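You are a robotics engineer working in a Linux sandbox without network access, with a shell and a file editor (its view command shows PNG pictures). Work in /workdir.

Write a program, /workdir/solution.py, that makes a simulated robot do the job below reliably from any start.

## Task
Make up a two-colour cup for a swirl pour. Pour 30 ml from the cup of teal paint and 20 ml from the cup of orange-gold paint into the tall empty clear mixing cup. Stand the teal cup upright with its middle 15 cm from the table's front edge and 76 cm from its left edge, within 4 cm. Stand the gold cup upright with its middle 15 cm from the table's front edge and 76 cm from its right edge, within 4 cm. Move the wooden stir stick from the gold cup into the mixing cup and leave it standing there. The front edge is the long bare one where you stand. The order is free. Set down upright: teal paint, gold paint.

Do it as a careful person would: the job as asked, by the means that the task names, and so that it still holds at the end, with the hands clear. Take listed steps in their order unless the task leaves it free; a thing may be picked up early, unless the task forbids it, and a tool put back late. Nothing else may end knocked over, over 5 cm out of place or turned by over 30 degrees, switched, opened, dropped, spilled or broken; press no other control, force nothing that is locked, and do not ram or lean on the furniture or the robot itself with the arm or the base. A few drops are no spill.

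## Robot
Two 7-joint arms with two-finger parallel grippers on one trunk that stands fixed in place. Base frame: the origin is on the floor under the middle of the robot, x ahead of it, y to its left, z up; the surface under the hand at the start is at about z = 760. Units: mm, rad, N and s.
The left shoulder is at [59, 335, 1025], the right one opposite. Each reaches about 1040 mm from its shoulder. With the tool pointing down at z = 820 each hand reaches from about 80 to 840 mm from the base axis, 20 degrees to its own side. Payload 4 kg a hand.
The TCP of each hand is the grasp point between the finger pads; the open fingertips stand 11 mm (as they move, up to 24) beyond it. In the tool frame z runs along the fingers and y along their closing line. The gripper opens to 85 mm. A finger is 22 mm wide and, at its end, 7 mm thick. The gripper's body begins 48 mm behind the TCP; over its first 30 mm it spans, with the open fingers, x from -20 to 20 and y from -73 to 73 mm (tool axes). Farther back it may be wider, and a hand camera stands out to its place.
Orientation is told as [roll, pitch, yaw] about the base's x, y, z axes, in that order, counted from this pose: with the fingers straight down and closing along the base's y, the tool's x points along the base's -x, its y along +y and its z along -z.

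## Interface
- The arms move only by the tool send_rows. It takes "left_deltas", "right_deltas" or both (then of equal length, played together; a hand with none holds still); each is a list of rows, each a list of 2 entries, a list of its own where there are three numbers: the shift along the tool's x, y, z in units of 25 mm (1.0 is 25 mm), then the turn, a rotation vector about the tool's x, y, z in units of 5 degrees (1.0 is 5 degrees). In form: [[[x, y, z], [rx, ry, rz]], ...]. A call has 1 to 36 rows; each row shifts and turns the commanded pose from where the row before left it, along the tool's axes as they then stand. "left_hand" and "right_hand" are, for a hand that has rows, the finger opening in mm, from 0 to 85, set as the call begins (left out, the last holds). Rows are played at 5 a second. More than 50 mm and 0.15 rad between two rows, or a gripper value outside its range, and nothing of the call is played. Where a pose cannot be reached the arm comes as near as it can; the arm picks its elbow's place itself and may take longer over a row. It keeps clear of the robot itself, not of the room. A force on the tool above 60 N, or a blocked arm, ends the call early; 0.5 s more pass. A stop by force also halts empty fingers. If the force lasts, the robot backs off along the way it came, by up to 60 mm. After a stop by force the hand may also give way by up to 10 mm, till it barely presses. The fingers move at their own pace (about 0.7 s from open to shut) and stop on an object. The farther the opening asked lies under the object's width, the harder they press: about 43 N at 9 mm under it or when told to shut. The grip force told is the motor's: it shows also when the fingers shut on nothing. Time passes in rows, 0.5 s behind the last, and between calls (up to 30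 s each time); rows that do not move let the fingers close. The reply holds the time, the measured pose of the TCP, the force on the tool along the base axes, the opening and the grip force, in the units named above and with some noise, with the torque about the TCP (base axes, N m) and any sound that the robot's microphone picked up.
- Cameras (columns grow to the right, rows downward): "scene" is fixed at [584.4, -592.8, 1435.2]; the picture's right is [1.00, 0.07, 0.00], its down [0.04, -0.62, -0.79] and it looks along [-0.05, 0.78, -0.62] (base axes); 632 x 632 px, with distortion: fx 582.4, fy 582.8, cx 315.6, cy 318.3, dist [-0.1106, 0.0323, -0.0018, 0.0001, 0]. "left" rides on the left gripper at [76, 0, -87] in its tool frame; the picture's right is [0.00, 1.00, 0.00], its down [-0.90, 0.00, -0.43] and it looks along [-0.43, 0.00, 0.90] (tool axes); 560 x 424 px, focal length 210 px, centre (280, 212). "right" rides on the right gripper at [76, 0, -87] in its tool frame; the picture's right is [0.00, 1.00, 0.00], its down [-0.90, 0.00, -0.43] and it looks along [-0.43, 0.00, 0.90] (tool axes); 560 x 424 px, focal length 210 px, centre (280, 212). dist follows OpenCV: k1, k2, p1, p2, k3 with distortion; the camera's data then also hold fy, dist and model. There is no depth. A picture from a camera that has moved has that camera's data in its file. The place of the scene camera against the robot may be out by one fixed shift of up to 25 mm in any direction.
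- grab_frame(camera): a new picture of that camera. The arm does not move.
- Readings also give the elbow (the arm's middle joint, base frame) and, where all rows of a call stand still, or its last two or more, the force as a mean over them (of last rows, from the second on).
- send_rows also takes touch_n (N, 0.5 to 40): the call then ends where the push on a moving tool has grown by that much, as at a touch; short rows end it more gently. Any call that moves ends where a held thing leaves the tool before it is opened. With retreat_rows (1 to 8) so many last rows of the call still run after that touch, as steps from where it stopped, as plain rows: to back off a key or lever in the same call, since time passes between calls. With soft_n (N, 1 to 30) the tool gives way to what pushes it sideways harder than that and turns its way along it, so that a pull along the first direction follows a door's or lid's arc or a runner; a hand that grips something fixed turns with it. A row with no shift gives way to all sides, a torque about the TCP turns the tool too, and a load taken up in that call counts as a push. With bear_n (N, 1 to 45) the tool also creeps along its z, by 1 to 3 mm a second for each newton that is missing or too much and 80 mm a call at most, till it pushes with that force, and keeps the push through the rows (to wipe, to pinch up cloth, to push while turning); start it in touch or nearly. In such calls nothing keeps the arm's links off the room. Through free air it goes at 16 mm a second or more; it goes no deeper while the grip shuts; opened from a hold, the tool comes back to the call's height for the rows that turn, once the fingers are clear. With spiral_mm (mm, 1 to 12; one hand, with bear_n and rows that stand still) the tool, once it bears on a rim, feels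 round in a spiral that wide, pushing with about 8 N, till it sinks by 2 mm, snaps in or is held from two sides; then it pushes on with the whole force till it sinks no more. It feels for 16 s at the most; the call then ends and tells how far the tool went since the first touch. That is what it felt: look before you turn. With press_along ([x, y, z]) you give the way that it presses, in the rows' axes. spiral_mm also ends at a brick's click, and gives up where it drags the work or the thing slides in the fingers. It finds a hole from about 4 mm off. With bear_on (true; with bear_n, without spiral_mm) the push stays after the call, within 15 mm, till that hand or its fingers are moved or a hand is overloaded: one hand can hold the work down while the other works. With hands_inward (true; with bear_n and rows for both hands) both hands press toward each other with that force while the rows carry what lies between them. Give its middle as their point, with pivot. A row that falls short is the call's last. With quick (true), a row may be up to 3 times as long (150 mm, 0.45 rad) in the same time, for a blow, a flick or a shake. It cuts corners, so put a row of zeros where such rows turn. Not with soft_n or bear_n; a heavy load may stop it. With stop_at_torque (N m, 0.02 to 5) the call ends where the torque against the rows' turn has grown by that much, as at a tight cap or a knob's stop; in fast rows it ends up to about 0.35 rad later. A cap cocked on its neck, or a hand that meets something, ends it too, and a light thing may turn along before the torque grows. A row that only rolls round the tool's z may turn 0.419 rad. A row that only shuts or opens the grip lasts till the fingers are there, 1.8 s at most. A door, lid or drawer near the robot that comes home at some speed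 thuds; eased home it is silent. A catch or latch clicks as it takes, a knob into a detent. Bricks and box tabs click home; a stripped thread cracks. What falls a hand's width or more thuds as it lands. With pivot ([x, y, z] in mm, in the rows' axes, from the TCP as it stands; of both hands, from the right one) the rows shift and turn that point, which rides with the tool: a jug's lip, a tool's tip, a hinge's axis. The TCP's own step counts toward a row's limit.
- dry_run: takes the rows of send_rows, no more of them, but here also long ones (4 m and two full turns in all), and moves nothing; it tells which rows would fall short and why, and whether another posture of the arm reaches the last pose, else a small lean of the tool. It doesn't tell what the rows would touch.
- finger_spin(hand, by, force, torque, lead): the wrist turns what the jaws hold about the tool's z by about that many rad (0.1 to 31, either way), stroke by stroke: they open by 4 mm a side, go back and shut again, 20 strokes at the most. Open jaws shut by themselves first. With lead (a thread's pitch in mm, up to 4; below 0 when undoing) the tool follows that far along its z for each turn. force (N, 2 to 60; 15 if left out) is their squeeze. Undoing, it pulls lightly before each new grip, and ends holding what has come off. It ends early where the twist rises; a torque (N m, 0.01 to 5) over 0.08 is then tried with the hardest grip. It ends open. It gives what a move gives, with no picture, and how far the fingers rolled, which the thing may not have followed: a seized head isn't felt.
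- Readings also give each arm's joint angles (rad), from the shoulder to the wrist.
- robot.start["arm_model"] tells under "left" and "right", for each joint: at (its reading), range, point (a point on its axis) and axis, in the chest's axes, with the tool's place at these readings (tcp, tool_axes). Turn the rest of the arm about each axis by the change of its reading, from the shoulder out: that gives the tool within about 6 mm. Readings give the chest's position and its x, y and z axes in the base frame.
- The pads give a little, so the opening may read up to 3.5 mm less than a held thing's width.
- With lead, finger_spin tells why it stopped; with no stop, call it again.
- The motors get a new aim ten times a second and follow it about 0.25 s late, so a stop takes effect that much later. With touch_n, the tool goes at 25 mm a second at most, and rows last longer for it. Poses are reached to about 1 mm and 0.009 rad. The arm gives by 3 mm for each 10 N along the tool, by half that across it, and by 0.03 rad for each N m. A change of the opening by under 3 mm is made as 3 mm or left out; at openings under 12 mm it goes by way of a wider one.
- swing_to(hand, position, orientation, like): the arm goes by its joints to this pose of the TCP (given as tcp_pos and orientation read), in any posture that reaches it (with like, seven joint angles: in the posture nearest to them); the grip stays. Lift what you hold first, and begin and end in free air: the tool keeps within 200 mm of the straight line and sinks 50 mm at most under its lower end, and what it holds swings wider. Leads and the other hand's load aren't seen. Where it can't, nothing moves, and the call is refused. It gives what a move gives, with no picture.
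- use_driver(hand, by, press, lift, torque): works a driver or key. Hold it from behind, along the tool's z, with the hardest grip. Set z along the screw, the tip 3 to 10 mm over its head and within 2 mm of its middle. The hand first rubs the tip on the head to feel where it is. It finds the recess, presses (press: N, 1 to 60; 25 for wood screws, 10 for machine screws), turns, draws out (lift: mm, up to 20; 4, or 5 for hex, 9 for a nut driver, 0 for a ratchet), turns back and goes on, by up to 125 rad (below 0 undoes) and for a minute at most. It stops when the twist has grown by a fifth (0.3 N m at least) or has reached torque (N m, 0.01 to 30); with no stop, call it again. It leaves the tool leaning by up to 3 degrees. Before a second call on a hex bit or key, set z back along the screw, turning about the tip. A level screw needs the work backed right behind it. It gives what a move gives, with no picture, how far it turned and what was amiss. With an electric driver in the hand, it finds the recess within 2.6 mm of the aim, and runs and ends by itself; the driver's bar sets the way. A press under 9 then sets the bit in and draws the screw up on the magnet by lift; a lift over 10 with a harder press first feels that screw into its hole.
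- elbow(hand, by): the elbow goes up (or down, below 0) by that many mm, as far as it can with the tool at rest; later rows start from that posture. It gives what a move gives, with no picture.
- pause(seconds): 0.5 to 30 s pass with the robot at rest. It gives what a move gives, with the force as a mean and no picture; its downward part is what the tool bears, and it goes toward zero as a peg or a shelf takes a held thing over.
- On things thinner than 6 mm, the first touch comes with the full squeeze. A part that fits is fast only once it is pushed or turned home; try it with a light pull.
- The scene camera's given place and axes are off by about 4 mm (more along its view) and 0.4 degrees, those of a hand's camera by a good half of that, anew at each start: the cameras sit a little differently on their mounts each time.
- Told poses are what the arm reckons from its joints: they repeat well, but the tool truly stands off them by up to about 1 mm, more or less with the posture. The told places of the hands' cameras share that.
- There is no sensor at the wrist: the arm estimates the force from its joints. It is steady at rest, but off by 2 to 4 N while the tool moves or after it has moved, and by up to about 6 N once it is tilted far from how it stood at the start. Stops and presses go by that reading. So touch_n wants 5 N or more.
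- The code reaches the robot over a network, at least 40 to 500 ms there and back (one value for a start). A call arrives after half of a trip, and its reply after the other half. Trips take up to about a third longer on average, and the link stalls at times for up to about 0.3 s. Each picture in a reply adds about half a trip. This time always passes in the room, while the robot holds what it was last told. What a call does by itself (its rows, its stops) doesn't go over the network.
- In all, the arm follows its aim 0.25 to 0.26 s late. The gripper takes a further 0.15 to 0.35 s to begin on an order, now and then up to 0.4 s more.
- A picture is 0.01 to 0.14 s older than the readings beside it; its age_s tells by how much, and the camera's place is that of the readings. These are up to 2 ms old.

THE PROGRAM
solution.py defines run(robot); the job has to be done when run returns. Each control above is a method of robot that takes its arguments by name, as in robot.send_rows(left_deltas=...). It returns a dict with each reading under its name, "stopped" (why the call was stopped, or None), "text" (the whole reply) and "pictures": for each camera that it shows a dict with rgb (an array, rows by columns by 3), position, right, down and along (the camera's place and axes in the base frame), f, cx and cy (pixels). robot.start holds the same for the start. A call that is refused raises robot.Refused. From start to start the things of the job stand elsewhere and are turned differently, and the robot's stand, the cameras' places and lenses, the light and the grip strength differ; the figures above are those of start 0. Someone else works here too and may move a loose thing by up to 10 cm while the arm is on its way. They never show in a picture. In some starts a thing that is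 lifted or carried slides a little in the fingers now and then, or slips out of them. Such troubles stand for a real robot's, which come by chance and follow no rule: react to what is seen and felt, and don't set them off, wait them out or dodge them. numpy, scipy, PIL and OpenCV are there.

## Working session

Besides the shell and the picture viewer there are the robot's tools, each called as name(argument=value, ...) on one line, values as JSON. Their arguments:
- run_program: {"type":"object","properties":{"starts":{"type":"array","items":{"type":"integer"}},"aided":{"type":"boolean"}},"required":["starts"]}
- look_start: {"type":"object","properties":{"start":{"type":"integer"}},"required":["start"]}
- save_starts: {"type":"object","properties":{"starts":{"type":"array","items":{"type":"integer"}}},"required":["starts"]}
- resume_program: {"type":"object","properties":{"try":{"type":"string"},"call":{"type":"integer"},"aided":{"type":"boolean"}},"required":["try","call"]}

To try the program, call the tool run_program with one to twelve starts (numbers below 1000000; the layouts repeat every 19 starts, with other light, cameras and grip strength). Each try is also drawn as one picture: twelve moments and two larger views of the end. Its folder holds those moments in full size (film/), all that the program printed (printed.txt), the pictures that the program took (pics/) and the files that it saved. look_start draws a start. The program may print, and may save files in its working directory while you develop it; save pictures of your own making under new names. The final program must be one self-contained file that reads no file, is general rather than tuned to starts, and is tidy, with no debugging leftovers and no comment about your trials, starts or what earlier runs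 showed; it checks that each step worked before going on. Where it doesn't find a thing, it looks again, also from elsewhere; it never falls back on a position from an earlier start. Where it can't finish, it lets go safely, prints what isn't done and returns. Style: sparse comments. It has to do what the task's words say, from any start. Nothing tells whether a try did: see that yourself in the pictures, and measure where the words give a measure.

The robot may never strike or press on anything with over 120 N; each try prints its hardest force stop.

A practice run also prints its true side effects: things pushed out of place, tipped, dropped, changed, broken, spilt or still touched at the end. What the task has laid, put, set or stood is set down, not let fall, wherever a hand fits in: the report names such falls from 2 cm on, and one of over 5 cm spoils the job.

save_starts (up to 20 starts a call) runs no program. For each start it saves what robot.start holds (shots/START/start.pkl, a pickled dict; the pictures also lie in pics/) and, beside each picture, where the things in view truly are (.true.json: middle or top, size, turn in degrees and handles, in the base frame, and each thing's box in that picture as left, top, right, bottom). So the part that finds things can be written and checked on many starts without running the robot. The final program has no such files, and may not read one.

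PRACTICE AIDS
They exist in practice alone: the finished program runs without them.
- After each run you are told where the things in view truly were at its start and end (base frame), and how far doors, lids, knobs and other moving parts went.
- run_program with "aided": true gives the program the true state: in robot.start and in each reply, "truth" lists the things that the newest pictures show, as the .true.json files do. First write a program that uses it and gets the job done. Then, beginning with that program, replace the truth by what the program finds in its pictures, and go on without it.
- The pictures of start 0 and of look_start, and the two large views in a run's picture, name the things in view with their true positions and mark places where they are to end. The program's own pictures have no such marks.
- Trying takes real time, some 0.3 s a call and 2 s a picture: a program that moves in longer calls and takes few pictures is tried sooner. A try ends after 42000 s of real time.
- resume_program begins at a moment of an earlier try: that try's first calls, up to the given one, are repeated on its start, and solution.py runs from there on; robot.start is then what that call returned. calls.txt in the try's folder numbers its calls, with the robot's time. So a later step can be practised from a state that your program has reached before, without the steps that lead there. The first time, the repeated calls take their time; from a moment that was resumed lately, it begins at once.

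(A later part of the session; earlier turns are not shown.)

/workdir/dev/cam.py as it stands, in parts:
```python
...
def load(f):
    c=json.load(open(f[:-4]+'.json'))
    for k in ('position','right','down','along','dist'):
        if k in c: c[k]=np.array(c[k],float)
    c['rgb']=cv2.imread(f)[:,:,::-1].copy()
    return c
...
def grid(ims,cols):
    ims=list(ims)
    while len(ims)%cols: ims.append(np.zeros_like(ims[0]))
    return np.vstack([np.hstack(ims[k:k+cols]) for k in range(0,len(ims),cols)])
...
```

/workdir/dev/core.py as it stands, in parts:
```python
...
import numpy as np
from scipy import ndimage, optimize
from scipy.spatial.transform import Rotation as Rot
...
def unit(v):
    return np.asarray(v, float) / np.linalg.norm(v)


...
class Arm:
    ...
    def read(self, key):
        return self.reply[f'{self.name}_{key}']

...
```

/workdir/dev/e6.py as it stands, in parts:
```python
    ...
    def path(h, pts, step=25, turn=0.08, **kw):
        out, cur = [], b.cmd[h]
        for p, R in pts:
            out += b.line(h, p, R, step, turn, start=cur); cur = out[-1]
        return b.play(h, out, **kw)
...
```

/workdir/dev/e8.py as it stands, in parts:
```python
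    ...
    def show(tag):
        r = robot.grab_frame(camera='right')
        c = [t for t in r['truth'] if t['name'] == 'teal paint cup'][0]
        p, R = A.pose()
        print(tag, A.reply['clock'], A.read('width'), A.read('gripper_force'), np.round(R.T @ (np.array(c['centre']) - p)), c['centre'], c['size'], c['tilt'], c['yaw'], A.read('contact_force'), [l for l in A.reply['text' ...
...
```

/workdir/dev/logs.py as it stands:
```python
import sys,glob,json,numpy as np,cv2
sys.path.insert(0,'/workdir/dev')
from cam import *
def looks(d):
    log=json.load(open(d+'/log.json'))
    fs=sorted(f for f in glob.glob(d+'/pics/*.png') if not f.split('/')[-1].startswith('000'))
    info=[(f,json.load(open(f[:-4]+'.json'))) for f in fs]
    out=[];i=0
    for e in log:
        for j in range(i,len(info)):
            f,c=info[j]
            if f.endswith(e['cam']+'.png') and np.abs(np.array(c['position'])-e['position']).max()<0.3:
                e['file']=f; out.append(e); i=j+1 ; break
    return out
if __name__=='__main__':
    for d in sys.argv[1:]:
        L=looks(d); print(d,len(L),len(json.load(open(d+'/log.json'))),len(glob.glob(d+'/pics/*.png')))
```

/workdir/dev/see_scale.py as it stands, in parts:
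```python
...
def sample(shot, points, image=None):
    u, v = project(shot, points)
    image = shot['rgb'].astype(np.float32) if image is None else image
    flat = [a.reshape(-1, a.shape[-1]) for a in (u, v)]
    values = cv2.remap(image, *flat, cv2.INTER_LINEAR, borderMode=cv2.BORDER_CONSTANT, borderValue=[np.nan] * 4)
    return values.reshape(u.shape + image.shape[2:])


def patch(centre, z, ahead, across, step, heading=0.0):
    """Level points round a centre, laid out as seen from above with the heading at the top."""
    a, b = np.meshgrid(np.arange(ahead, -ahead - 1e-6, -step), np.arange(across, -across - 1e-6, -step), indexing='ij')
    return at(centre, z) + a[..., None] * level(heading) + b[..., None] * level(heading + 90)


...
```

run_program(starts=[116,9,1,2,4,6,10,15], aided=true)

```text
start 116: the program ran to its end; ended at 470 s after 357 calls; force stops 0; side effects: spilled 16 ml or g; something was spilt; picture: runs/020_start116/film.png
truly, at the start (base frame, mm): teal paint cup middle [721.0, 104.0, 806.0], turned -90.0 degrees; empty mixing cup middle [551.0, -65.0, 806.0], turned 175.0 degrees; bare table front top [367.0, -50.0, 760.0], turned -90.0 degrees; gold paint cup middle [733.0, -180.0, 806.0], turned -90.0 degrees; gold stir stick middle [731.0, -161.0, 831.0], turned -173.0 degrees; cup pour top [551.0, -65.0, 766.0], turned 175.0 degrees
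truly, at the end (base frame, mm): teal paint cup middle [394.0, 104.0, 804.0], turned -51.0 degrees; empty mixing cup middle [551.0, -65.0, 806.0], turned 175.0 degrees; bare table front top [367.0, -50.0, 760.0], turned -90.0 degrees; gold paint cup middle [393.0, -197.0, 804.0], turned -64.0 degrees; gold stir stick middle [550.0, -43.0, 833.0], turned -177.0 degrees; cup pour top [551.0, -65.0, 766.0], turned 175.0 degrees; kitchen scale tare button middle [539.0, -605.0, 781.0], slid to -0.0 (shut 0.0, open 2.0); kitchen scale middle [625.0, -550.0, 771.0], turned -90.0 degrees; small riser cup middle [620.0, 500.0, 788.0], turned -90.0 degrees; copper stir stick middle [716.0, 223.0, 830.0], turned -169.0 degrees; white stir stick middle [723.0, -298.0, 825.0], turned -103.0 degrees; copper paint cup middle [719.0, 205.0, 806.0], turned -90.0 degrees; teal stir stick middle [394.0, 123.0, 828.0], turned -178.0 degrees; measuring jug middle [747.0, -315.0, 822.0], turned 133.0 degrees; blank canvas middle [705.0, 585.0, 819.0], turned -90.0 degrees; small riser cup middle [790.0, 500.0, 788.0], turned -90.0 degrees
truly, parts that move: spinner switch turns from -12 (shut) to 12 (open) degrees: -12 at the start, -12 to -12 on the way, -12 at the end; kitchen scale tare button slides from 0 (shut) to 2 (open) mm: -0 at the start, -0 to -0 on the way, -0 at the end; spinner plate turns from 0 (shut) to 360 (open) degrees: -0 at the start, -0 to -0 on the way, -0 at the end; gold bottle lid turns from 0 (shut) to 150 (open) degrees: 0 at the start, 0 to 0 on the way, 0 at the end
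teal put OFF [2. 3.]; G76/76/76; over[-1  5  0]t0; poured[-1  7  1]t1; POUR 73.6; carried[-1  7  0]t10; teal put OFF [ 9. 13.]; G49/49/49; POUR 75.2; teal put OFF [4. 6.]; G44/44/44; teal put OFF [4. 4.]
G64/64/64; POUR 75.9; G42/42/42; over[-1  6  0]t0; poured[-1  6  0]t-0; POUR 77.7; carried[-2  6  0]t8; gold put OFF [ 8. 13.]; G36/36/36; over[-1  6  0]t1; poured[-1  6 -1]t1; POUR 86 spill; carried[-1  6 -1]t11; touch; gold put OFF [13. 10.]; G18/18/18; gold put OFF [3. 3.]

start 9: the program ran to its end; ended at 464 s after 357 calls; force stops 0; side effects: spilled 24 ml or g; something was spilt; picture: runs/020_start9/film.png
truly, at the start (base frame, mm): teal paint cup middle [771.0, 154.0, 806.0], turned -90.0 degrees; empty mixing cup middle [624.0, -18.0, 806.0], turned 49.0 degrees; bare table front top [417.0, 0.0, 760.0], turned -90.0 degrees; gold paint cup middle [784.0, -130.0, 806.0], turned -90.0 degrees; gold stir stick middle [781.0, -111.0, 831.0], turned -173.0 degrees; cup pour top [624.0, -18.0, 766.0], turned 49.0 degrees
truly, at the end (base frame, mm): teal paint cup middle [440.0, 151.0, 804.0], turned -61.0 degrees; empty mixing cup middle [624.0, -18.0, 806.0], turned 49.0 degrees; bare table front top [417.0, 0.0, 760.0], turned -90.0 degrees; gold paint cup middle [440.0, -150.0, 804.0], turned -46.0 degrees; gold stir stick middle [621.0, 4.0, 833.0], turned -172.0 degrees; cup pour top [624.0, -18.0, 766.0], turned 49.0 degrees; kitchen scale tare button middle [589.0, -555.0, 781.0], slid to -0.0 (shut 0.0, open 2.0); kitchen scale middle [675.0, -500.0, 771.0], turned -90.0 degrees; small riser cup middle [670.0, 550.0, 788.0], turned -90.0 degrees; teal stir stick middle [443.0, 169.0, 828.0], turned 173.0 degrees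; copper stir stick middle [766.0, 273.0, 830.0], turned -168.0 degrees; white stir stick middle [774.0, -247.0, 825.0], turned -103.0 degrees; copper paint cup middle [769.0, 255.0, 806.0], turned -90.0 degrees; measuring jug middle [797.0, -265.0, 822.0], turned 133.0 degrees; blank canvas middle [755.0, 635.0, 819.0], turned -90.0 degrees; drip tray middle [755.0, 635.0, 773.0], turned -90.0 degrees
truly, parts that move: spinner switch turns from -12 (shut) to 12 (open) degrees: -12 at the start, -12 to -12 on the way, -12 at the end; kitchen scale tare button slides from 0 (shut) to 2 (open) mm: -0 at the start, -0 to -0 on the way, -0 at the end; spinner plate turns from 0 (shut) to 360 (open) degrees: -0 at the start, -0 to -0 on the way, -0 at the end; gold bottle lid turns from 0 (shut) to 150 (open) degrees: 0 at the start, 0 to 0 on the way, 0 at the end
touch; teal put OFF [ 1. -4.]; G69/69/69; POUR 75.8; teal put OFF [4. 6.]; G44/44/44; POUR 76.1; carried[-1  5  0]t7; teal put OFF [ 8. 12.]; G40/40/40
G70/70/70; poured[0 5 0]t0; POUR 72.6; carried[-1  4  0]t6; gold put OFF [6. 9.]; G54/54/54; over[ 1  8 -3]t1; poured[-1  8 -2]t1; POUR 74.0; carried[-1  8 -5]t12; touch; gold put OFF [12. 13.]; G45/45/45; POUR 86 spill; gold put OFF [3. 4.]; G19/19/19

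start 1: the program ran to its end; ended at 467 s after 322 calls; force stops 0; side effects: none; picture: runs/020_start1/film.png
truly, at the start (base frame, mm): teal paint cup middle [821.0, 154.0, 806.0], turned -90.0 degrees; empty mixing cup middle [691.0, 19.0, 806.0], turned 140.0 degrees; bare table front top [467.0, 0.0, 760.0], turned -90.0 degrees; gold paint cup middle [834.0, -130.0, 806.0], turned -90.0 degrees; gold stir stick middle [831.0, -111.0, 831.0], turned -173.0 degrees; cup pour top [691.0, 19.0, 766.0], turned 140.0 degrees
truly, at the end (base frame, mm): teal paint cup middle [489.0, 153.0, 804.0], turned -82.0 degrees; empty mixing cup middle [691.0, 19.0, 806.0], turned 140.0 degrees; bare table front top [467.0, 0.0, 760.0], turned -90.0 degrees; gold paint cup middle [490.0, -148.0, 804.0], turned -78.0 degrees; gold stir stick middle [688.0, 37.0, 830.0], turned -172.0 degrees; cup pour top [691.0, 19.0, 766.0], turned 140.0 degrees; kitchen scale tare button middle [639.0, -555.0, 781.0], slid to -0.0 (shut 0.0, open 2.0); teal stir stick middle [490.0, 171.0, 828.0], turned 179.0 degrees; kitchen scale middle [725.0, -500.0, 771.0], turned -90.0 degrees; small riser cup middle [720.0, 550.0, 788.0], turned -90.0 degrees; copper stir stick middle [816.0, 273.0, 830.0], turned -168.0 degrees; white stir stick middle [823.0, -248.0, 825.0], turned -103.0 degrees; copper paint cup middle [819.0, 255.0, 806.0], turned -90.0 degrees; blank canvas middle [805.0, 635.0, 819.0], turned -90.0 degrees; measuring jug middle [847.0, -265.0, 822.0], turned 133.0 degrees; spinner switch middle [608.0, -760.0, 784.0], turned to -12.0 degrees (shut -12.0, open 12.0)
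truly, parts that move: spinner switch turns from -12 (shut) to 12 (open) degrees: -12 at the start, -12 to -12 on the way, -12 at the end; kitchen scale tare button slides from 0 (shut) to 2 (open) mm: -0 at the start, -0 to -0 on the way, -0 at the end; spinner plate turns from 0 (shut) to 360 (open) degrees: -0 at the start, -0 to -0 on the way, -0 at the end
G71/71/71; POUR 75.8; G44/44/44; POUR 75.0; G44/44/44
G58/58/58; POUR 77.0; G39/39/39; POUR 78.1; G34/34/34

start 2: the program ran to its end; ended at 426 s after 322 calls; force stops 0; side effects: none; picture: runs/020_start2/film.png
truly, at the start (base frame, mm): teal paint cup middle [721.0, 104.0, 806.0], turned -90.0 degrees; empty mixing cup middle [551.0, -65.0, 806.0], turned 175.0 degrees; bare table front top [367.0, -50.0, 760.0], turned -90.0 degrees; gold paint cup middle [733.0, -180.0, 806.0], turned -90.0 degrees; gold stir stick middle [731.0, -161.0, 831.0], turned -173.0 degrees; cup pour top [551.0, -65.0, 766.0], turned 175.0 degrees; small riser cup middle [620.0, 670.0, 788.0], turned -90.0 degrees; small riser cup middle [620.0, 500.0, 788.0], turned -90.0 degrees; blank canvas middle [705.0, 585.0, 819.0], turned -90.0 degrees; drip tray middle [705.0, 585.0, 773.0], turned -90.0 degrees; white stir stick middle [723.0, -298.0, 825.0], turned -103.0 degrees; measuring jug middle [747.0, -315.0, 822.0], turned 133.0 degrees; small riser cup middle [790.0, 670.0, 788.0], turned -90.0 degrees
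truly, at the end (base frame, mm): teal paint cup middle [391.0, 101.0, 804.0], turned -43.0 degrees; empty mixing cup middle [551.0, -65.0, 806.0], turned 175.0 degrees; bare table front top [367.0, -50.0, 760.0], turned -90.0 degrees; gold paint cup middle [395.0, -196.0, 804.0], turned -55.0 degrees; gold stir stick middle [549.0, -43.0, 834.0], turned -172.0 degrees; cup pour top [551.0, -65.0, 766.0], turned 175.0 degrees; kitchen scale tare button middle [539.0, -605.0, 781.0], slid to -0.0 (shut 0.0, open 2.0); kitchen scale middle [625.0, -550.0, 771.0], turned -90.0 degrees; small riser cup middle [620.0, 500.0, 788.0], turned -90.0 degrees; copper stir stick middle [716.0, 223.0, 830.0], turned -169.0 degrees; white stir stick middle [723.0, -298.0, 825.0], turned -103.0 degrees; copper paint cup middle [719.0, 205.0, 806.0], turned -90.0 degrees; teal stir stick middle [391.0, 123.0, 830.0], turned 177.0 degrees; measuring jug middle [747.0, -315.0, 822.0], turned 133.0 degrees; blank canvas middle [705.0, 585.0, 819.0], turned -90.0 degrees; small riser cup middle [790.0, 500.0, 788.0], turned -90.0 degrees
truly, parts that move: spinner switch turns from -12 (shut) to 12 (open) degrees: -12 at the start, -12 to -12 on the way, -12 at the end; kitchen scale tare button slides from 0 (shut) to 2 (open) mm: -0 at the start, -0 to -0 on the way, -0 at the end; spinner plate turns from 0 (shut) to 360 (open) degrees: -0 at the start, -0 to -0 on the way, -0 at the end; gold bottle lid turns from 0 (shut) to 150 (open) degrees: 0 at the start, 0 to 0 on the way, 0 at the end
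carried[-1  3 -1]t4; teal put OFF [5. 7.]; G87/87/87; over[-1  6  1]t1; poured[-2  8 -2]t1; POUR 70.0; carried[ 0 10 -9]t11; touch; teal put OFF [14. 14.]; G64/64/64; poured[-2  4  1]t0; POUR 71.6; carried[-1  4  0]t4; teal put OFF [6. 8.]; G56/56/56
carried[-1  3  1]t4; gold put OFF [4. 6.]; G69/69/69; POUR 73.6; gold put OFF [3. 4.]; G52/52/52; POUR 72.6; carried[-1  4  0]t5; gold put OFF [6. 7.]; G50/50/50; carried[-1  4  0]t4; gold put OFF [5. 4.]

start 4: the program ran to its end; ended at 532 s after 357 calls; force stops 0; side effects: spilled 33 ml or g; something was spilt; picture: runs/020_start4/film.png
truly, at the start (base frame, mm): teal paint cup middle [721.0, 154.0, 806.0], turned -90.0 degrees; empty mixing cup middle [597.0, 10.0, 806.0], turned 104.0 degrees; bare table front top [367.0, 0.0, 760.0], turned -90.0 degrees; gold paint cup middle [734.0, -130.0, 806.0], turned -90.0 degrees; gold stir stick middle [731.0, -111.0, 831.0], turned -173.0 degrees; cup pour top [597.0, 10.0, 766.0], turned 104.0 degrees
truly, at the end (base frame, mm): teal paint cup middle [389.0, 152.0, 804.0], turned -90.0 degrees; empty mixing cup middle [597.0, 10.0, 806.0], turned 104.0 degrees; bare table front top [367.0, 0.0, 760.0], turned -90.0 degrees; gold paint cup middle [390.0, -148.0, 804.0], turned -81.0 degrees; gold stir stick middle [595.0, 32.0, 833.0], turned -173.0 degrees; cup pour top [597.0, 10.0, 766.0], turned 104.0 degrees; kitchen scale tare button middle [539.0, -555.0, 781.0], slid to -0.0 (shut 0.0, open 2.0); kitchen scale middle [625.0, -500.0, 771.0], turned -90.0 degrees; small riser cup middle [620.0, 550.0, 788.0], turned -90.0 degrees; copper stir stick middle [716.0, 273.0, 830.0], turned -169.0 degrees; white stir stick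 middle [723.0, -248.0, 825.0], turned -103.0 degrees; copper paint cup middle [719.0, 255.0, 806.0], turned -90.0 degrees; measuring jug middle [747.0, -265.0, 822.0], turned 133.0 degrees; teal stir stick middle [389.0, 171.0, 828.0], turned 179.0 degrees; blank canvas middle [705.0, 635.0, 819.0], turned -90.0 degrees; small riser cup middle [790.0, 550.0, 788.0], turned -90.0 degrees
truly, parts that move: spinner switch turns from -12 (shut) to 12 (open) degrees: -12 at the start, -12 to -12 on the way, -12 at the end; spinner plate turns from 0 (shut) to 360 (open) degrees: -0 at the start, -0 to -0 on the way, -0 at the end; kitchen scale tare button slides from 0 (shut) to 2 (open) mm: -0 at the start, -0 to -0 on the way, -0 at the end; gold bottle lid turns from 0 (shut) to 150 (open) degrees: 0 at the start, 0 to 0 on the way, 0 at the end
G66/66/66; POUR 77.0; G39/39/39; POUR 75.8; G39/39/39
G72/72/72; POUR 72.4; G55/55/55; POUR 71.4; G55/55/55; POUR 86 spill; G19/19/19

start 6: the program ran to its end; ended at 479 s after 357 calls; force stops 0; side effects: spilled 30 ml or g; something was spilt; picture: runs/020_start6/film.png
truly, at the start (base frame, mm): teal paint cup middle [821.0, 154.0, 806.0], turned -90.0 degrees; empty mixing cup middle [702.0, 13.0, 806.0], turned 128.0 degrees; bare table front top [467.0, 0.0, 760.0], turned -90.0 degrees; gold paint cup middle [834.0, -130.0, 806.0], turned -90.0 degrees; gold stir stick middle [831.0, -111.0, 831.0], turned -173.0 degrees; cup pour top [702.0, 13.0, 766.0], turned 128.0 degrees
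truly, at the end (base frame, mm): teal paint cup middle [491.0, 152.0, 804.0], turned -86.0 degrees; empty mixing cup middle [702.0, 13.0, 806.0], turned 128.0 degrees; bare table front top [467.0, 0.0, 760.0], turned -90.0 degrees; gold paint cup middle [491.0, -149.0, 804.0], turned -88.0 degrees; gold stir stick middle [701.0, 35.0, 834.0], turned -176.0 degrees; cup pour top [702.0, 13.0, 766.0], turned 128.0 degrees; kitchen scale tare button middle [639.0, -555.0, 781.0], slid to -0.0 (shut 0.0, open 2.0); teal stir stick middle [490.0, 170.0, 828.0], turned -177.0 degrees; kitchen scale middle [725.0, -500.0, 771.0], turned -90.0 degrees; small riser cup middle [720.0, 550.0, 788.0], turned -90.0 degrees; copper stir stick middle [816.0, 273.0, 830.0], turned -168.0 degrees; white stir stick middle [823.0, -248.0, 825.0], turned -103.0 degrees; copper paint cup middle [819.0, 255.0, 806.0], turned -90.0 degrees; blank canvas middle [805.0, 635.0, 819.0], turned -90.0 degrees; measuring jug middle [847.0, -265.0, 822.0], turned 133.0 degrees; spinner switch middle [608.0, -760.0, 784.0], turned to -12.0 degrees (shut -12.0, open 12.0)
truly, parts that move: spinner switch turns from -12 (shut) to 12 (open) degrees: -12 at the start, -12 to -12 on the way, -12 at the end; kitchen scale tare button slides from 0 (shut) to 2 (open) mm: -0 at the start, -0 to -0 on the way, -0 at the end; spinner plate turns from 0 (shut) to 360 (open) degrees: -0 at the start, -0 to -0 on the way, -0 at the end
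G83/83/83; POUR 71.3; G60/60/60; POUR 70.9; G56/56/56
G71/71/71; POUR 72.8; G53/53/53; POUR 72.5; G53/53/53; POUR 86 spill; G20/20/20

start 10: the program ran to its end; ended at 491 s after 357 calls; force stops 0; side effects: spilled 17 ml or g; something was spilt; picture: runs/020_start10/film.png
truly, at the start (base frame, mm): teal paint cup middle [721.0, 104.0, 806.0], turned -90.0 degrees; empty mixing cup middle [577.0, -47.0, 806.0], turned 86.0 degrees; bare table front top [367.0, -50.0, 760.0], turned -90.0 degrees; gold paint cup middle [733.0, -180.0, 806.0], turned -90.0 degrees; gold stir stick middle [731.0, -161.0, 831.0], turned -173.0 degrees; cup pour top [577.0, -47.0, 766.0], turned 86.0 degrees; small riser cup middle [620.0, 670.0, 788.0], turned -90.0 degrees; small riser cup middle [620.0, 500.0, 788.0], turned -90.0 degrees; blank canvas middle [705.0, 585.0, 819.0], turned -90.0 degrees; drip tray middle [705.0, 585.0, 773.0], turned -90.0 degrees; white stir stick middle [723.0, -298.0, 825.0], turned -103.0 degrees; berry stir stick middle [723.0, -69.0, 831.0], turned -171.0 degrees; measuring jug middle [747.0, -315.0, 822.0], turned 133.0 degrees; berry paint cup middle [726.0, -89.0, 806.0], turned -90.0 degrees
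truly, at the end (base frame, mm): teal paint cup middle [389.0, 103.0, 804.0], turned -84.0 degrees; empty mixing cup middle [577.0, -47.0, 806.0], turned 86.0 degrees; bare table front top [367.0, -50.0, 760.0], turned -90.0 degrees; gold paint cup middle [389.0, -197.0, 804.0], turned -81.0 degrees; gold stir stick middle [576.0, -25.0, 834.0], turned -177.0 degrees; cup pour top [577.0, -47.0, 766.0], turned 86.0 degrees; kitchen scale tare button middle [539.0, -605.0, 781.0], slid to -0.0 (shut 0.0, open 2.0); kitchen scale middle [625.0, -550.0, 771.0], turned -90.0 degrees; small riser cup middle [620.0, 500.0, 788.0], turned -90.0 degrees; copper stir stick middle [716.0, 223.0, 830.0], turned -168.0 degrees; white stir stick middle [723.0, -298.0, 825.0], turned -103.0 degrees; copper paint cup middle [719.0, 205.0, 806.0], turned -90.0 degrees; measuring jug middle [747.0, -315.0, 822.0], turned 133.0 degrees; teal stir stick middle [389.0, 121.0, 828.0], turned -179.0 degrees; blank canvas middle [705.0, 585.0, 819.0], turned -90.0 degrees; small riser cup middle [790.0, 500.0, 788.0], turned -90.0 degrees
truly, parts that move: kitchen scale tare button slides from 0 (shut) to 2 (open) mm: -0 at the start, -0 to -0 on the way, -0 at the end; spinner plate turns from 0 (shut) to 360 (open) degrees: -0 at the start, -0 to -0 on the way, -0 at the end; spinner switch turns from -12 (shut) to 12 (open) degrees: -12 at the start, -12 to -12 on the way, -12 at the end; gold bottle lid turns from 0 (shut) to 150 (open) degrees: 0 at the start, 0 to 0 on the way, 0 at the end
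teal put OFF [-3. -2.]; G65/65/65; POUR 77.7; G38/38/38; POUR 78.3; G34/34/34
G58/58/58; POUR 76.3; G41/41/41; POUR 76.2; G38/38/38; POUR 86 spill; G20/20/20

start 15: the program ran to its end; ended at 615 s after 357 calls; force stops 0; side effects: spilled 15 ml or g; something was spilt; picture: runs/020_start15/film.png
truly, at the start (base frame, mm): teal paint cup middle [721.0, 104.0, 806.0], turned -90.0 degrees; empty mixing cup middle [559.0, -40.0, 806.0], turned -154.0 degrees; bare table front top [367.0, -50.0, 760.0], turned -90.0 degrees; gold paint cup middle [733.0, -180.0, 806.0], turned -90.0 degrees; gold stir stick middle [731.0, -161.0, 831.0], turned -173.0 degrees; cup pour top [559.0, -40.0, 766.0], turned -154.0 degrees
truly, at the end (base frame, mm): teal paint cup middle [390.0, 102.0, 804.0], turned -63.0 degrees; empty mixing cup middle [559.0, -40.0, 806.0], turned -154.0 degrees; bare table front top [367.0, -50.0, 760.0], turned -90.0 degrees; gold paint cup middle [391.0, -198.0, 804.0], turned -47.0 degrees; gold stir stick middle [559.0, -18.0, 833.0], turned -177.0 degrees; cup pour top [559.0, -40.0, 766.0], turned -154.0 degrees; kitchen scale tare button middle [539.0, -605.0, 781.0], slid to -0.0 (shut 0.0, open 2.0); kitchen scale middle [625.0, -550.0, 771.0], turned -90.0 degrees; small riser cup middle [620.0, 500.0, 788.0], turned -90.0 degrees; copper stir stick middle [716.0, 223.0, 830.0], turned -168.0 degrees; white stir stick middle [723.0, -298.0, 825.0], turned -103.0 degrees; copper paint cup middle [719.0, 205.0, 806.0], turned -90.0 degrees; measuring jug middle [747.0, -315.0, 822.0], turned 133.0 degrees; teal stir stick middle [388.0, 121.0, 828.0], turned -175.0 degrees; blank canvas middle [705.0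, 585.0, 819.0], turned -90.0 degrees; small riser cup middle [790.0, 500.0, 788.0], turned -90.0 degrees
truly, parts that move: spinner switch turns from -12 (shut) to 12 (open) degrees: -12 at the start, -12 to -12 on the way, -12 at the end; kitchen scale tare button slides from 0 (shut) to 2 (open) mm: -0 at the start, -0 to -0 on the way, -0 at the end; spinner plate turns from 0 (shut) to 360 (open) degrees: -0 at the start, -0 to -0 on the way, -0 at the end; gold bottle lid turns from 0 (shut) to 150 (open) degrees: 0 at the start, 0 to 0 on the way, 0 at the end
G76/76/76; POUR 73.6; teal put OFF [2. 3.]; G51/51/51; over[-2  5 -1]t0; poured[-1  7 -2]t1; POUR 75.3; carried[ 0  9 -3]t16; touch; teal put OFF [14. 18.]; G43/43/43
G53/53/53; over[-2  5  1]t0; poured[-2  5 -1]t0; POUR 78.3; carried[-1  6 -1]t8; touch; gold put OFF [ 8. 11.]; G35/35/35; POUR 77.0; carried[-1  3  0]t4; gold put OFF [5. 6.]; G35/35/35; poured[-2  5  1]t-1; POUR 86 spill; carried[-1  4  0]t5; gold put OFF [6. 8.]; G19/19/19
```

```bash
cd /workdir; cat > dev/show.py <<'E'
import sys,subprocess; sys.path.insert(0,'/workdir/dev')
from logs import *
# show.py cols scale tags(comma) dirs...
cols,scale=int(sys.argv[1]),float(sys.argv[2]); tags=sys.argv[3].split(','); ims=[]
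for d in sys.argv[4:]:
    seen={}
    for e in looks(d):
        k=e['tag']; seen[k]=seen.get(k,0)+1
        if k in tags or f"{k}#{seen[k]}" in tags:
            im=cv2.resize(cv2.imread(e['file']),None,fx=scale,fy=scale,interpolation=cv2.INTER_AREA if scale<1 else cv2.INTER_CUBIC)
            cv2.putText(im,d.split('start')[-1]+' '+k+' '+e['cam'][0],(3,14),0,.5,(0,255,255),1); ims.append(im)
cv2.imwrite('/workdir/dev/a.png',grid(ims,cols))
E
python3 dev/logs.py runs/020_*; python3 dev/show.py 3 1 corner,scale,survey,rest#2 runs/020_start9
```

```text
runs/020_start1 99 99 114
runs/020_start10 110 110 127
runs/020_start116 110 110 127
runs/020_start15 110 110 127
runs/020_start2 99 99 114
runs/020_start4 110 110 127
runs/020_start6 110 110 127
runs/020_start9 110 110 127
```

View /workdir/dev/a.png

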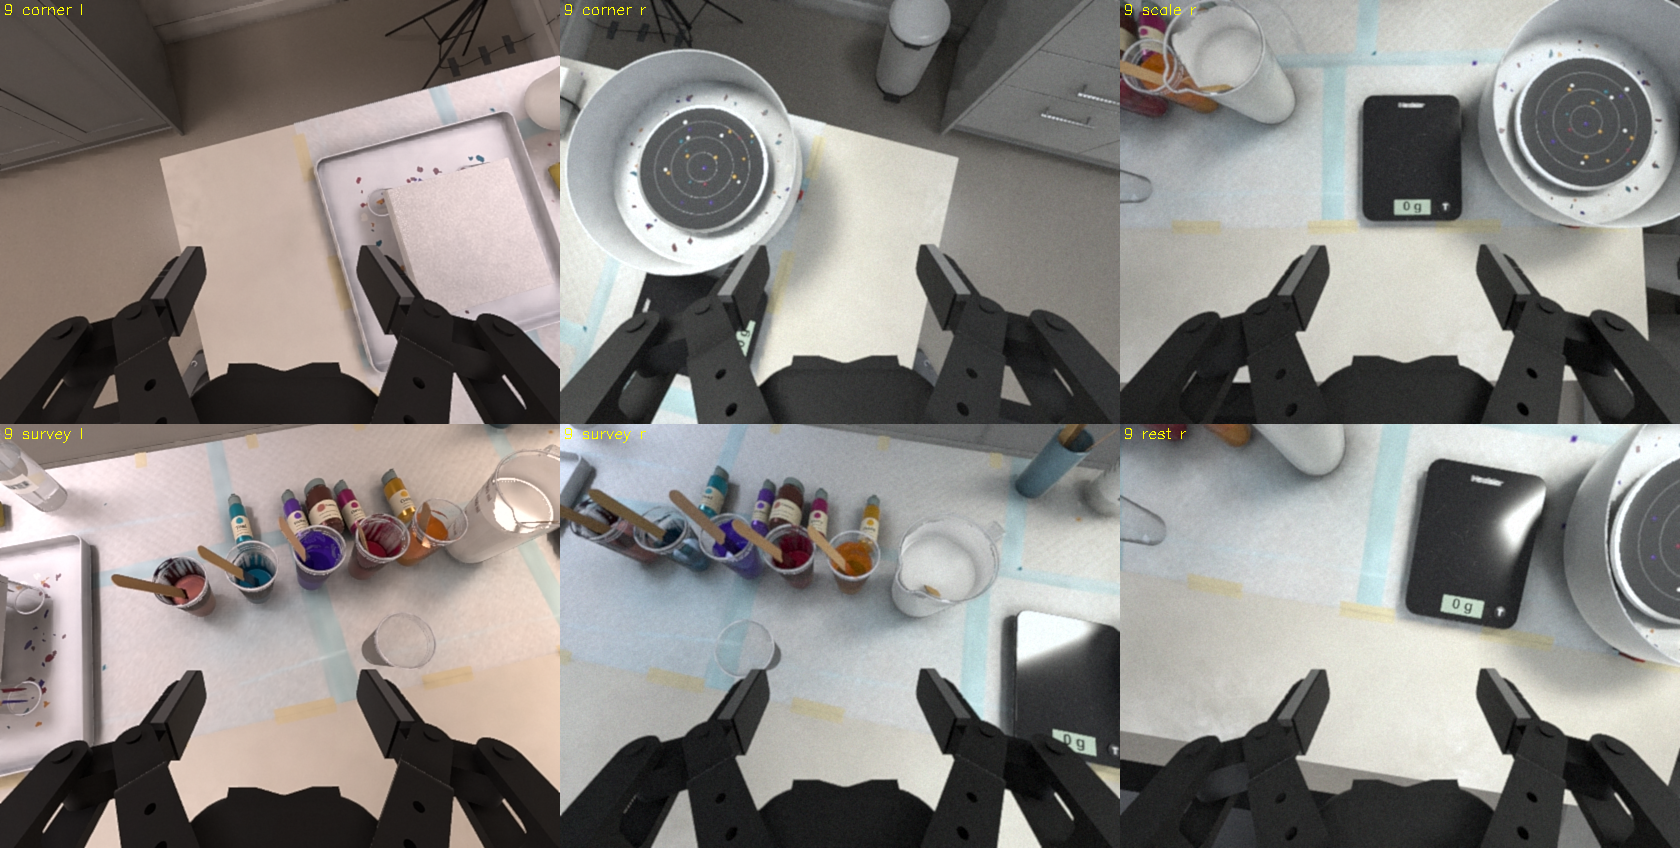

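```bash
cd /workdir; python3 dev/show.py 4 0.8 "teal high#1,teal low#1,teal pinched#1,teal put#1,teal stick far,teal stick near,teal high#2,teal low#2,teal put#2,teal display#1,mix station#1,mix over#1,gold high#1,gold low#1,mix stick over,gold stick in" runs/020_start9
```

```text
(no output)
```

View /workdir/dev/a.png

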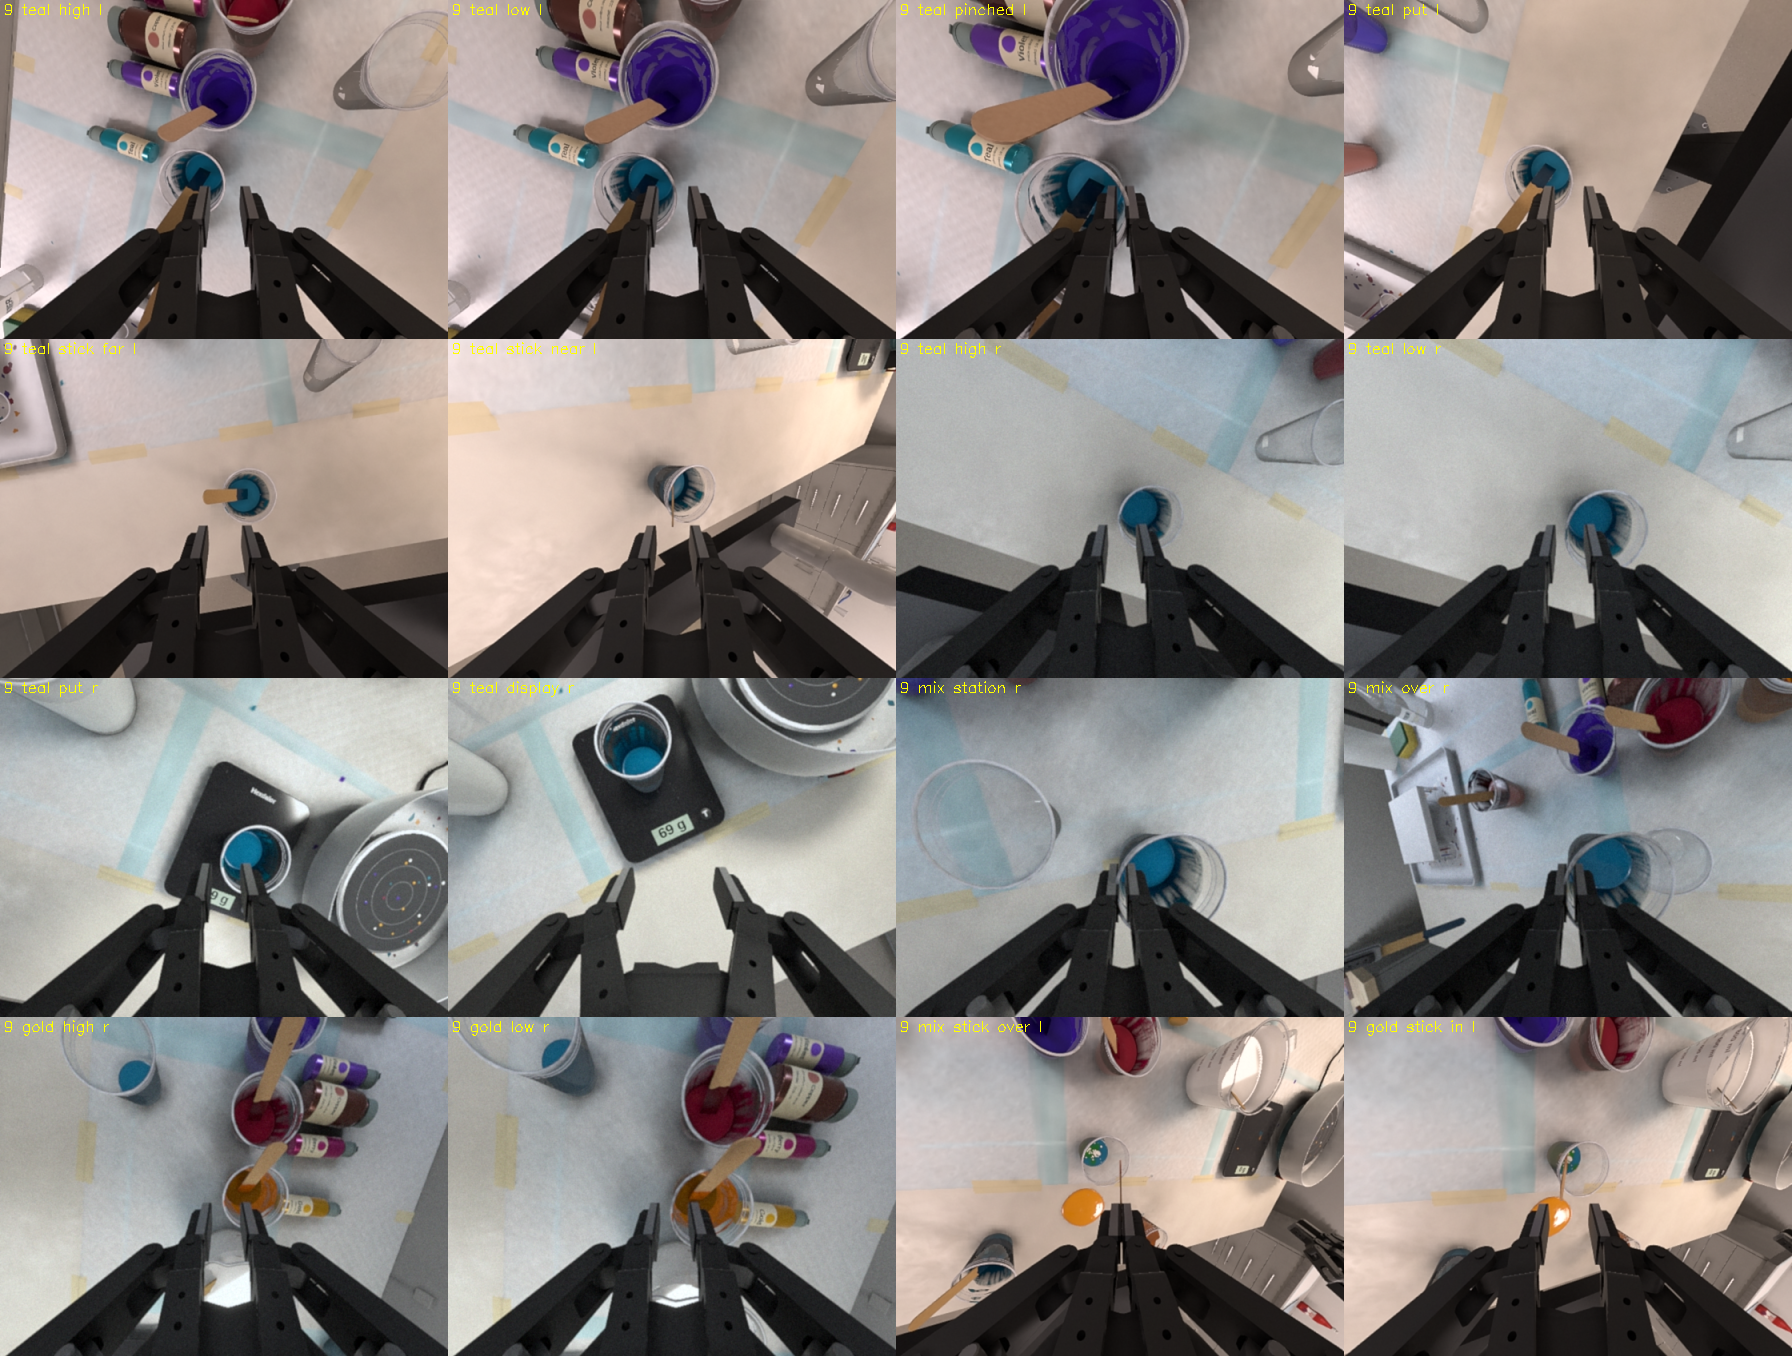

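```bash
cd /workdir; cat > dev/see_cups.py <<'E'


def hide_hand(shot, width):
    """The picture as floats, with NaN where the hand is in the way."""
    tip = 20 + 0.9 * width
    side = np.array([[tip, 227], [tip + 14, 250], [tip + 45, 280], [tip + 85, 281], [tip + 300, 440]])
    outline = np.vstack([side + [280, 0], side[::-1] * [-1, 1] + [280, 0]])
    image = shot['rgb'].astype(np.float32)
    image[cv2.fillPoly(np.zeros(image.shape[:2], np.uint8), [outline.astype(np.int32)], 1) > 0] = np.nan
    return dict(shot, rgb=image)


def rim_map(shot, centre, z, reach, radius=35.5):
    """For each place round the centre, how well edges follow a level ring about it, and how much of it is seen."""
    size = int(radius + 5)
    grey = cv2.GaussianBlur(np.sqrt(shot['rgb'].mean(2) + 10), (0, 0), 0.7)
    dy, dx = np.gradient(sample(shot, patch(centre, z, reach + size, reach + size, 1.0), grey))
    seen = np.isfinite(dx + dy)
    if seen.sum() < 500:
        return np.zeros((2, 2 * reach + 1, 2 * reach + 1))
    g = np.nan_to_num(dx + 1j * dy)
    energy = ndimage.gaussian_filter(np.abs(g) ** 2, 1.5) + EPS * np.percentile(np.abs(g[seen]) ** 2, 30) + 1e-9
    v, u = np.mgrid[-size:size + 1, -size:size + 1]
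    ring = np.exp(-0.5 * ((np.hypot(u, v) - radius) / SIG) ** 2)
    ring /= ring.sum()
    fit = signal.fftconvolve(g ** 2 / energy, ring * np.exp(-2j * np.arctan2(v, u)), 'valid').real
    return np.array([fit, signal.fftconvolve(seen, ring, 'valid')])


EPS, SIG = 4, 1.6
E
sed -i 's/from scipy import ndimage, optimize/from scipy import ndimage, signal/' dev/core.py
cat > dev/lib.py <<'E'
import sys,os,time,pickle; sys.path.insert(0,'/workdir/dev')
from logs import *
import cam
for f in ('core','see_scale','see_cups','see_more'):
    if os.path.exists(f'/workdir/dev/{f}.py'): exec(open(f'/workdir/dev/{f}.py').read())
def shot_of(e): return hide_hand(load(e['file']),e['width'])
def key(n): return 'empty mixing cup' if n=='mix' else n+' paint cup'
def dirs(*pats): return [d for p in pats for d in sorted(glob.glob('/workdir/runs/'+p))]
E
cat > dev/t_rim.py <<'E'
exec(open('/workdir/dev/lib.py').read())
if len(sys.argv)>1: EPS,SIG=map(float,sys.argv[1:3])
res={}
for d in dirs('020_*','018_*'):
    for e in looks(d):
        t=e['tag'].split(' ',1)
        if len(t)<2 or t[1] not in('high','low','put','station','over','stick over','stick far','display') or (t[1]=='over' and t[0]!='mix'): continue
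        if t[1]=='stick over' and e['cam']=='right': continue
        c=np.array(e['truth'][key(t[0])]['centre']); s=shot_of(e); R=40
        fit,seen=rim_map(s,c[:2],c[2]+44,R); sc=fit/np.maximum(seen,.6)
        P=patch(c[:2],0,R,R,1.0)[...,:2]-c[:2]; near=np.linalg.norm(P,axis=-1)<9
        i=np.unravel_index(np.where(near,sc,-1).argmax(),sc.shape)
        res.setdefault((t[0] if t[0]=='mix' else 'cup',t[1],int(c[2]),e['cam']),[]).append((sc[i],sc[~near].max(),*P[i],seen[i]))
for k,v in sorted(res.items()):
    v=np.array(v); print(k,len(v),'score %.2f/%.2f'%(v[:,0].min(),np.median(v[:,0])),'false %.2f'%v[:,1].max(),'margin %.2f'%(v[:,0]-v[:,1]).min(),'err',v[:,2:4].mean(0).round(1),v[:,2:4].std(0).round(1),np.linalg.norm(v[:,2:4],axis=1).max().round(1),'seen %.2f'%v[:,4].min())
E
time python3 dev/t_rim.py
```

```text
('cup', 'display', 824, 'right') 116 score 0.30/0.80 false 0.81 margin -0.06 err [-2.5  0.7] [2.4 1.4] 8.1 seen 0.19
('cup', 'high', 804, 'right') 20 score 0.71/0.87 false 0.72 margin 0.05 err [0.4 0. ] [1.1 2. ] 4.5 seen 0.57
('cup', 'high', 806, 'left') 12 score 0.77/0.85 false 0.53 margin 0.24 err [ 0.1 -0.2] [1.8 1.4] 3.6 seen 0.56
('cup', 'high', 806, 'right') 10 score 0.69/0.76 false 0.50 margin 0.22 err [-0.7  0.8] [2.1 1.7] 4.1 seen 0.59
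('cup', 'high', 824, 'right') 62 score 0.95/1.03 false 0.78 margin 0.23 err [2.  1.1] [1.2 2.4] 5.1 seen 0.59
('cup', 'low', 804, 'right') 20 score 0.71/0.81 false 0.63 margin 0.14 err [ 0.5 -0. ] [1.  2.5] 5.4 seen 0.52
('cup', 'low', 806, 'left') 12 score 0.66/0.69 false 0.49 margin 0.18 err [ 0.5 -0.8] [1.8 1.2] 3.6 seen 0.51
('cup', 'low', 806, 'right') 10 score 0.56/0.60 false 0.42 margin 0.17 err [0.  1.2] [2.2 1.7] 4.5 seen 0.52
('cup', 'low', 824, 'right') 62 score 0.85/0.94 false 0.70 margin 0.17 err [2.  0.4] [1.2 2.6] 6.1 seen 0.53
('cup', 'put', 804, 'left') 12 score 0.74/0.80 false 0.62 margin 0.19 err [ 0.  -1.1] [1.9 1.5] 3.6 seen 0.56
('cup', 'put', 804, 'right') 30 score 0.53/0.79 false 0.70 margin 0.03 err [0.1 0.2] [1.5 1.9] 4.5 seen 0.57
('cup', 'put', 824, 'right') 62 score 0.93/1.02 false 0.71 margin 0.30 err [2. 1.] [1.2 2.2] 5.1 seen 0.59
('cup', 'stick far', 804, 'left') 22 score 0.73/0.79 false 0.61 margin 0.16 err [ 0.3 -0.4] [2.3 2.4] 6.4 seen 0.77
('cup', 'stick over', 804, 'left') 10 score 0.65/0.75 false 0.58 margin 0.12 err [0.2 0.3] [2.5 2.2] 5.7 seen 1.00
('mix', 'over', 806, 'right') 42 score 0.41/0.54 false 0.47 margin 0.09 err [-0.6  0.1] [1.7 2.3] 7.1 seen 1.00
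('mix', 'station', 806, 'right') 42 score 0.49/0.76 false 0.44 margin 0.08 err [-0.1 -0.6] [1. 2.] 4.0 seen 0.95
('mix', 'stick over', 806, 'left') 10 score 0.60/0.68 false 0.67 margin 0.11 err [0.6 0.8] [2.5 2.4] 7.1 seen 1.00
real	0m14.280s
user	0m13.224s
sys	0m0.544s
```

```bash
cd /workdir; cat > dev/t_cal.py <<'E'
exec(open('/workdir/dev/lib.py').read())
def axis(shots,r0,r1):
    bright=np.max([s['rgb'].mean(2)/np.percentile(s['rgb'],90) for s in shots],0)[r0:r1]
    strip=np.clip(bright,.5,.65)
    cost=[np.abs((w:=strip[:,120+k:440])-w[:,::-1]).sum() if k>=0 else np.abs((w:=strip[:,120:440+k])-w[:,::-1]).sum() for k in range(-30,31)]
    return (np.argmin(cost)-30)/2,bright
ims=[]
for d in dirs('020_*','018_start14','018_start3'):
    L=looks(d)
    for camn in('left','right'):
        sh=[load(e['file']) for e in L if e['cam']==camn and e['width']>84 and e['tag'] in('corner','scale','survey','rest')]
        a,b=axis(sh,252,280); ims.append(np.clip(axis(sh,230,424)[1][:,100:460]*255,0,255).astype(np.uint8))
        errs=[]
        for e in L:
            t=e['tag'].split(' ',1)
            if e['cam']!=camn or t[-1] not in('high','low','put'): continue
            c=np.array(e['truth'][key(t[0])]['centre']); s=shot_of(e); R=9
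            fit,seen=rim_map(s,c[:2],c[2]+44,R); sc=fit/np.maximum(seen,.6)
            i=np.unravel_index(sc.argmax(),sc.shape); P=patch(c[:2],0,R,R,1.0)[i][:2]-c[:2]
            r=unit(s['right'][:2]); errs.append((P@r,P@[-r[1],r[0]]))
        errs=np.array(errs); print(d[-8:],camn,'px',a,'mm %.1f'%(a*125/210),'err',errs.mean(0).round(1),errs.std(0).round(1),len(errs), s['cx'],s['f'])
cv2.imwrite('dev/a.png',grid(ims[:8],4))
E
python3 dev/t_cal.py
```

```text
0_start1 left px 3.0 mm 1.8 err [ 2.  -0.4] [0.2 0.4] 3 280.0 209.6
0_start1 right px 1.0 mm 0.6 err [0.5 1.3] [0.8 1. ] 27 280.0 209.6
_start10 left px 4.5 mm 2.7 err [ 3.1 -0.2] [0.1 0.5] 3 280.0 209.6
_start10 right px -1.0 mm -0.6 err [-1.3  1.5] [0.6 0.5] 30 280.0 209.6
start116 left px 0.5 mm 0.3 err [-0.   1.1] [0.5 0.1] 3 280.0 209.6
start116 right px -2.5 mm -1.5 err [-1.6  2. ] [0.6 0.9] 30 280.0 209.6
_start15 left px -4.5 mm -2.7 err [-1.5  3.2] [0.6 0.3] 3 280.0 209.6
_start15 right px -1.5 mm -0.9 err [-2.8  2.8] [0.6 0.8] 30 280.0 209.6
0_start2 left px 0.0 mm 0.0 err [ 0.7 -2.6] [0.5 0.4] 3 280.0 209.6
0_start2 right px 3.5 mm 2.1 err [ 3.6 -2. ] [0.9 0.9] 27 280.0 209.6
0_start4 left px -2.5 mm -1.5 err [-0.1 -0.3] [0.6 0.7] 3 280.0 209.6
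0_start4 right px -3.0 mm -1.8 err [-0.6  2.3] [0.7 0.9] 30 280.0 209.6
0_start6 left px 6.5 mm 3.9 err [1.8 1.8] [0.9 0.2] 3 280.0 209.6
0_start6 right px -2.5 mm -1.5 err [-1.7  2.7] [0.6 0.8] 30 280.0 209.6
0_start9 left px 2.0 mm 1.2 err [-0.7  1. ] [0.8 0.5] 3 280.0 209.6
0_start9 right px 3.5 mm 2.1 err [1.8 3.6] [0.9 1.1] 30 280.0 209.6
_start14 left px -1.0 mm -0.6 err [-0.8  2.5] [0.4 0.2] 3 280.0 209.6
_start14 right px 1.5 mm 0.9 err [3.2 1.1] [0.6 0.8] 21 280.0 209.6
8_start3 left px -2.0 mm -1.2 err [-2.6  0.6] [0.3 0.6] 3 280.0 209.6
8_start3 right px -1.0 mm -0.6 err [1.3 0.3] [0.8 0.7] 21 280.0 209.6
```

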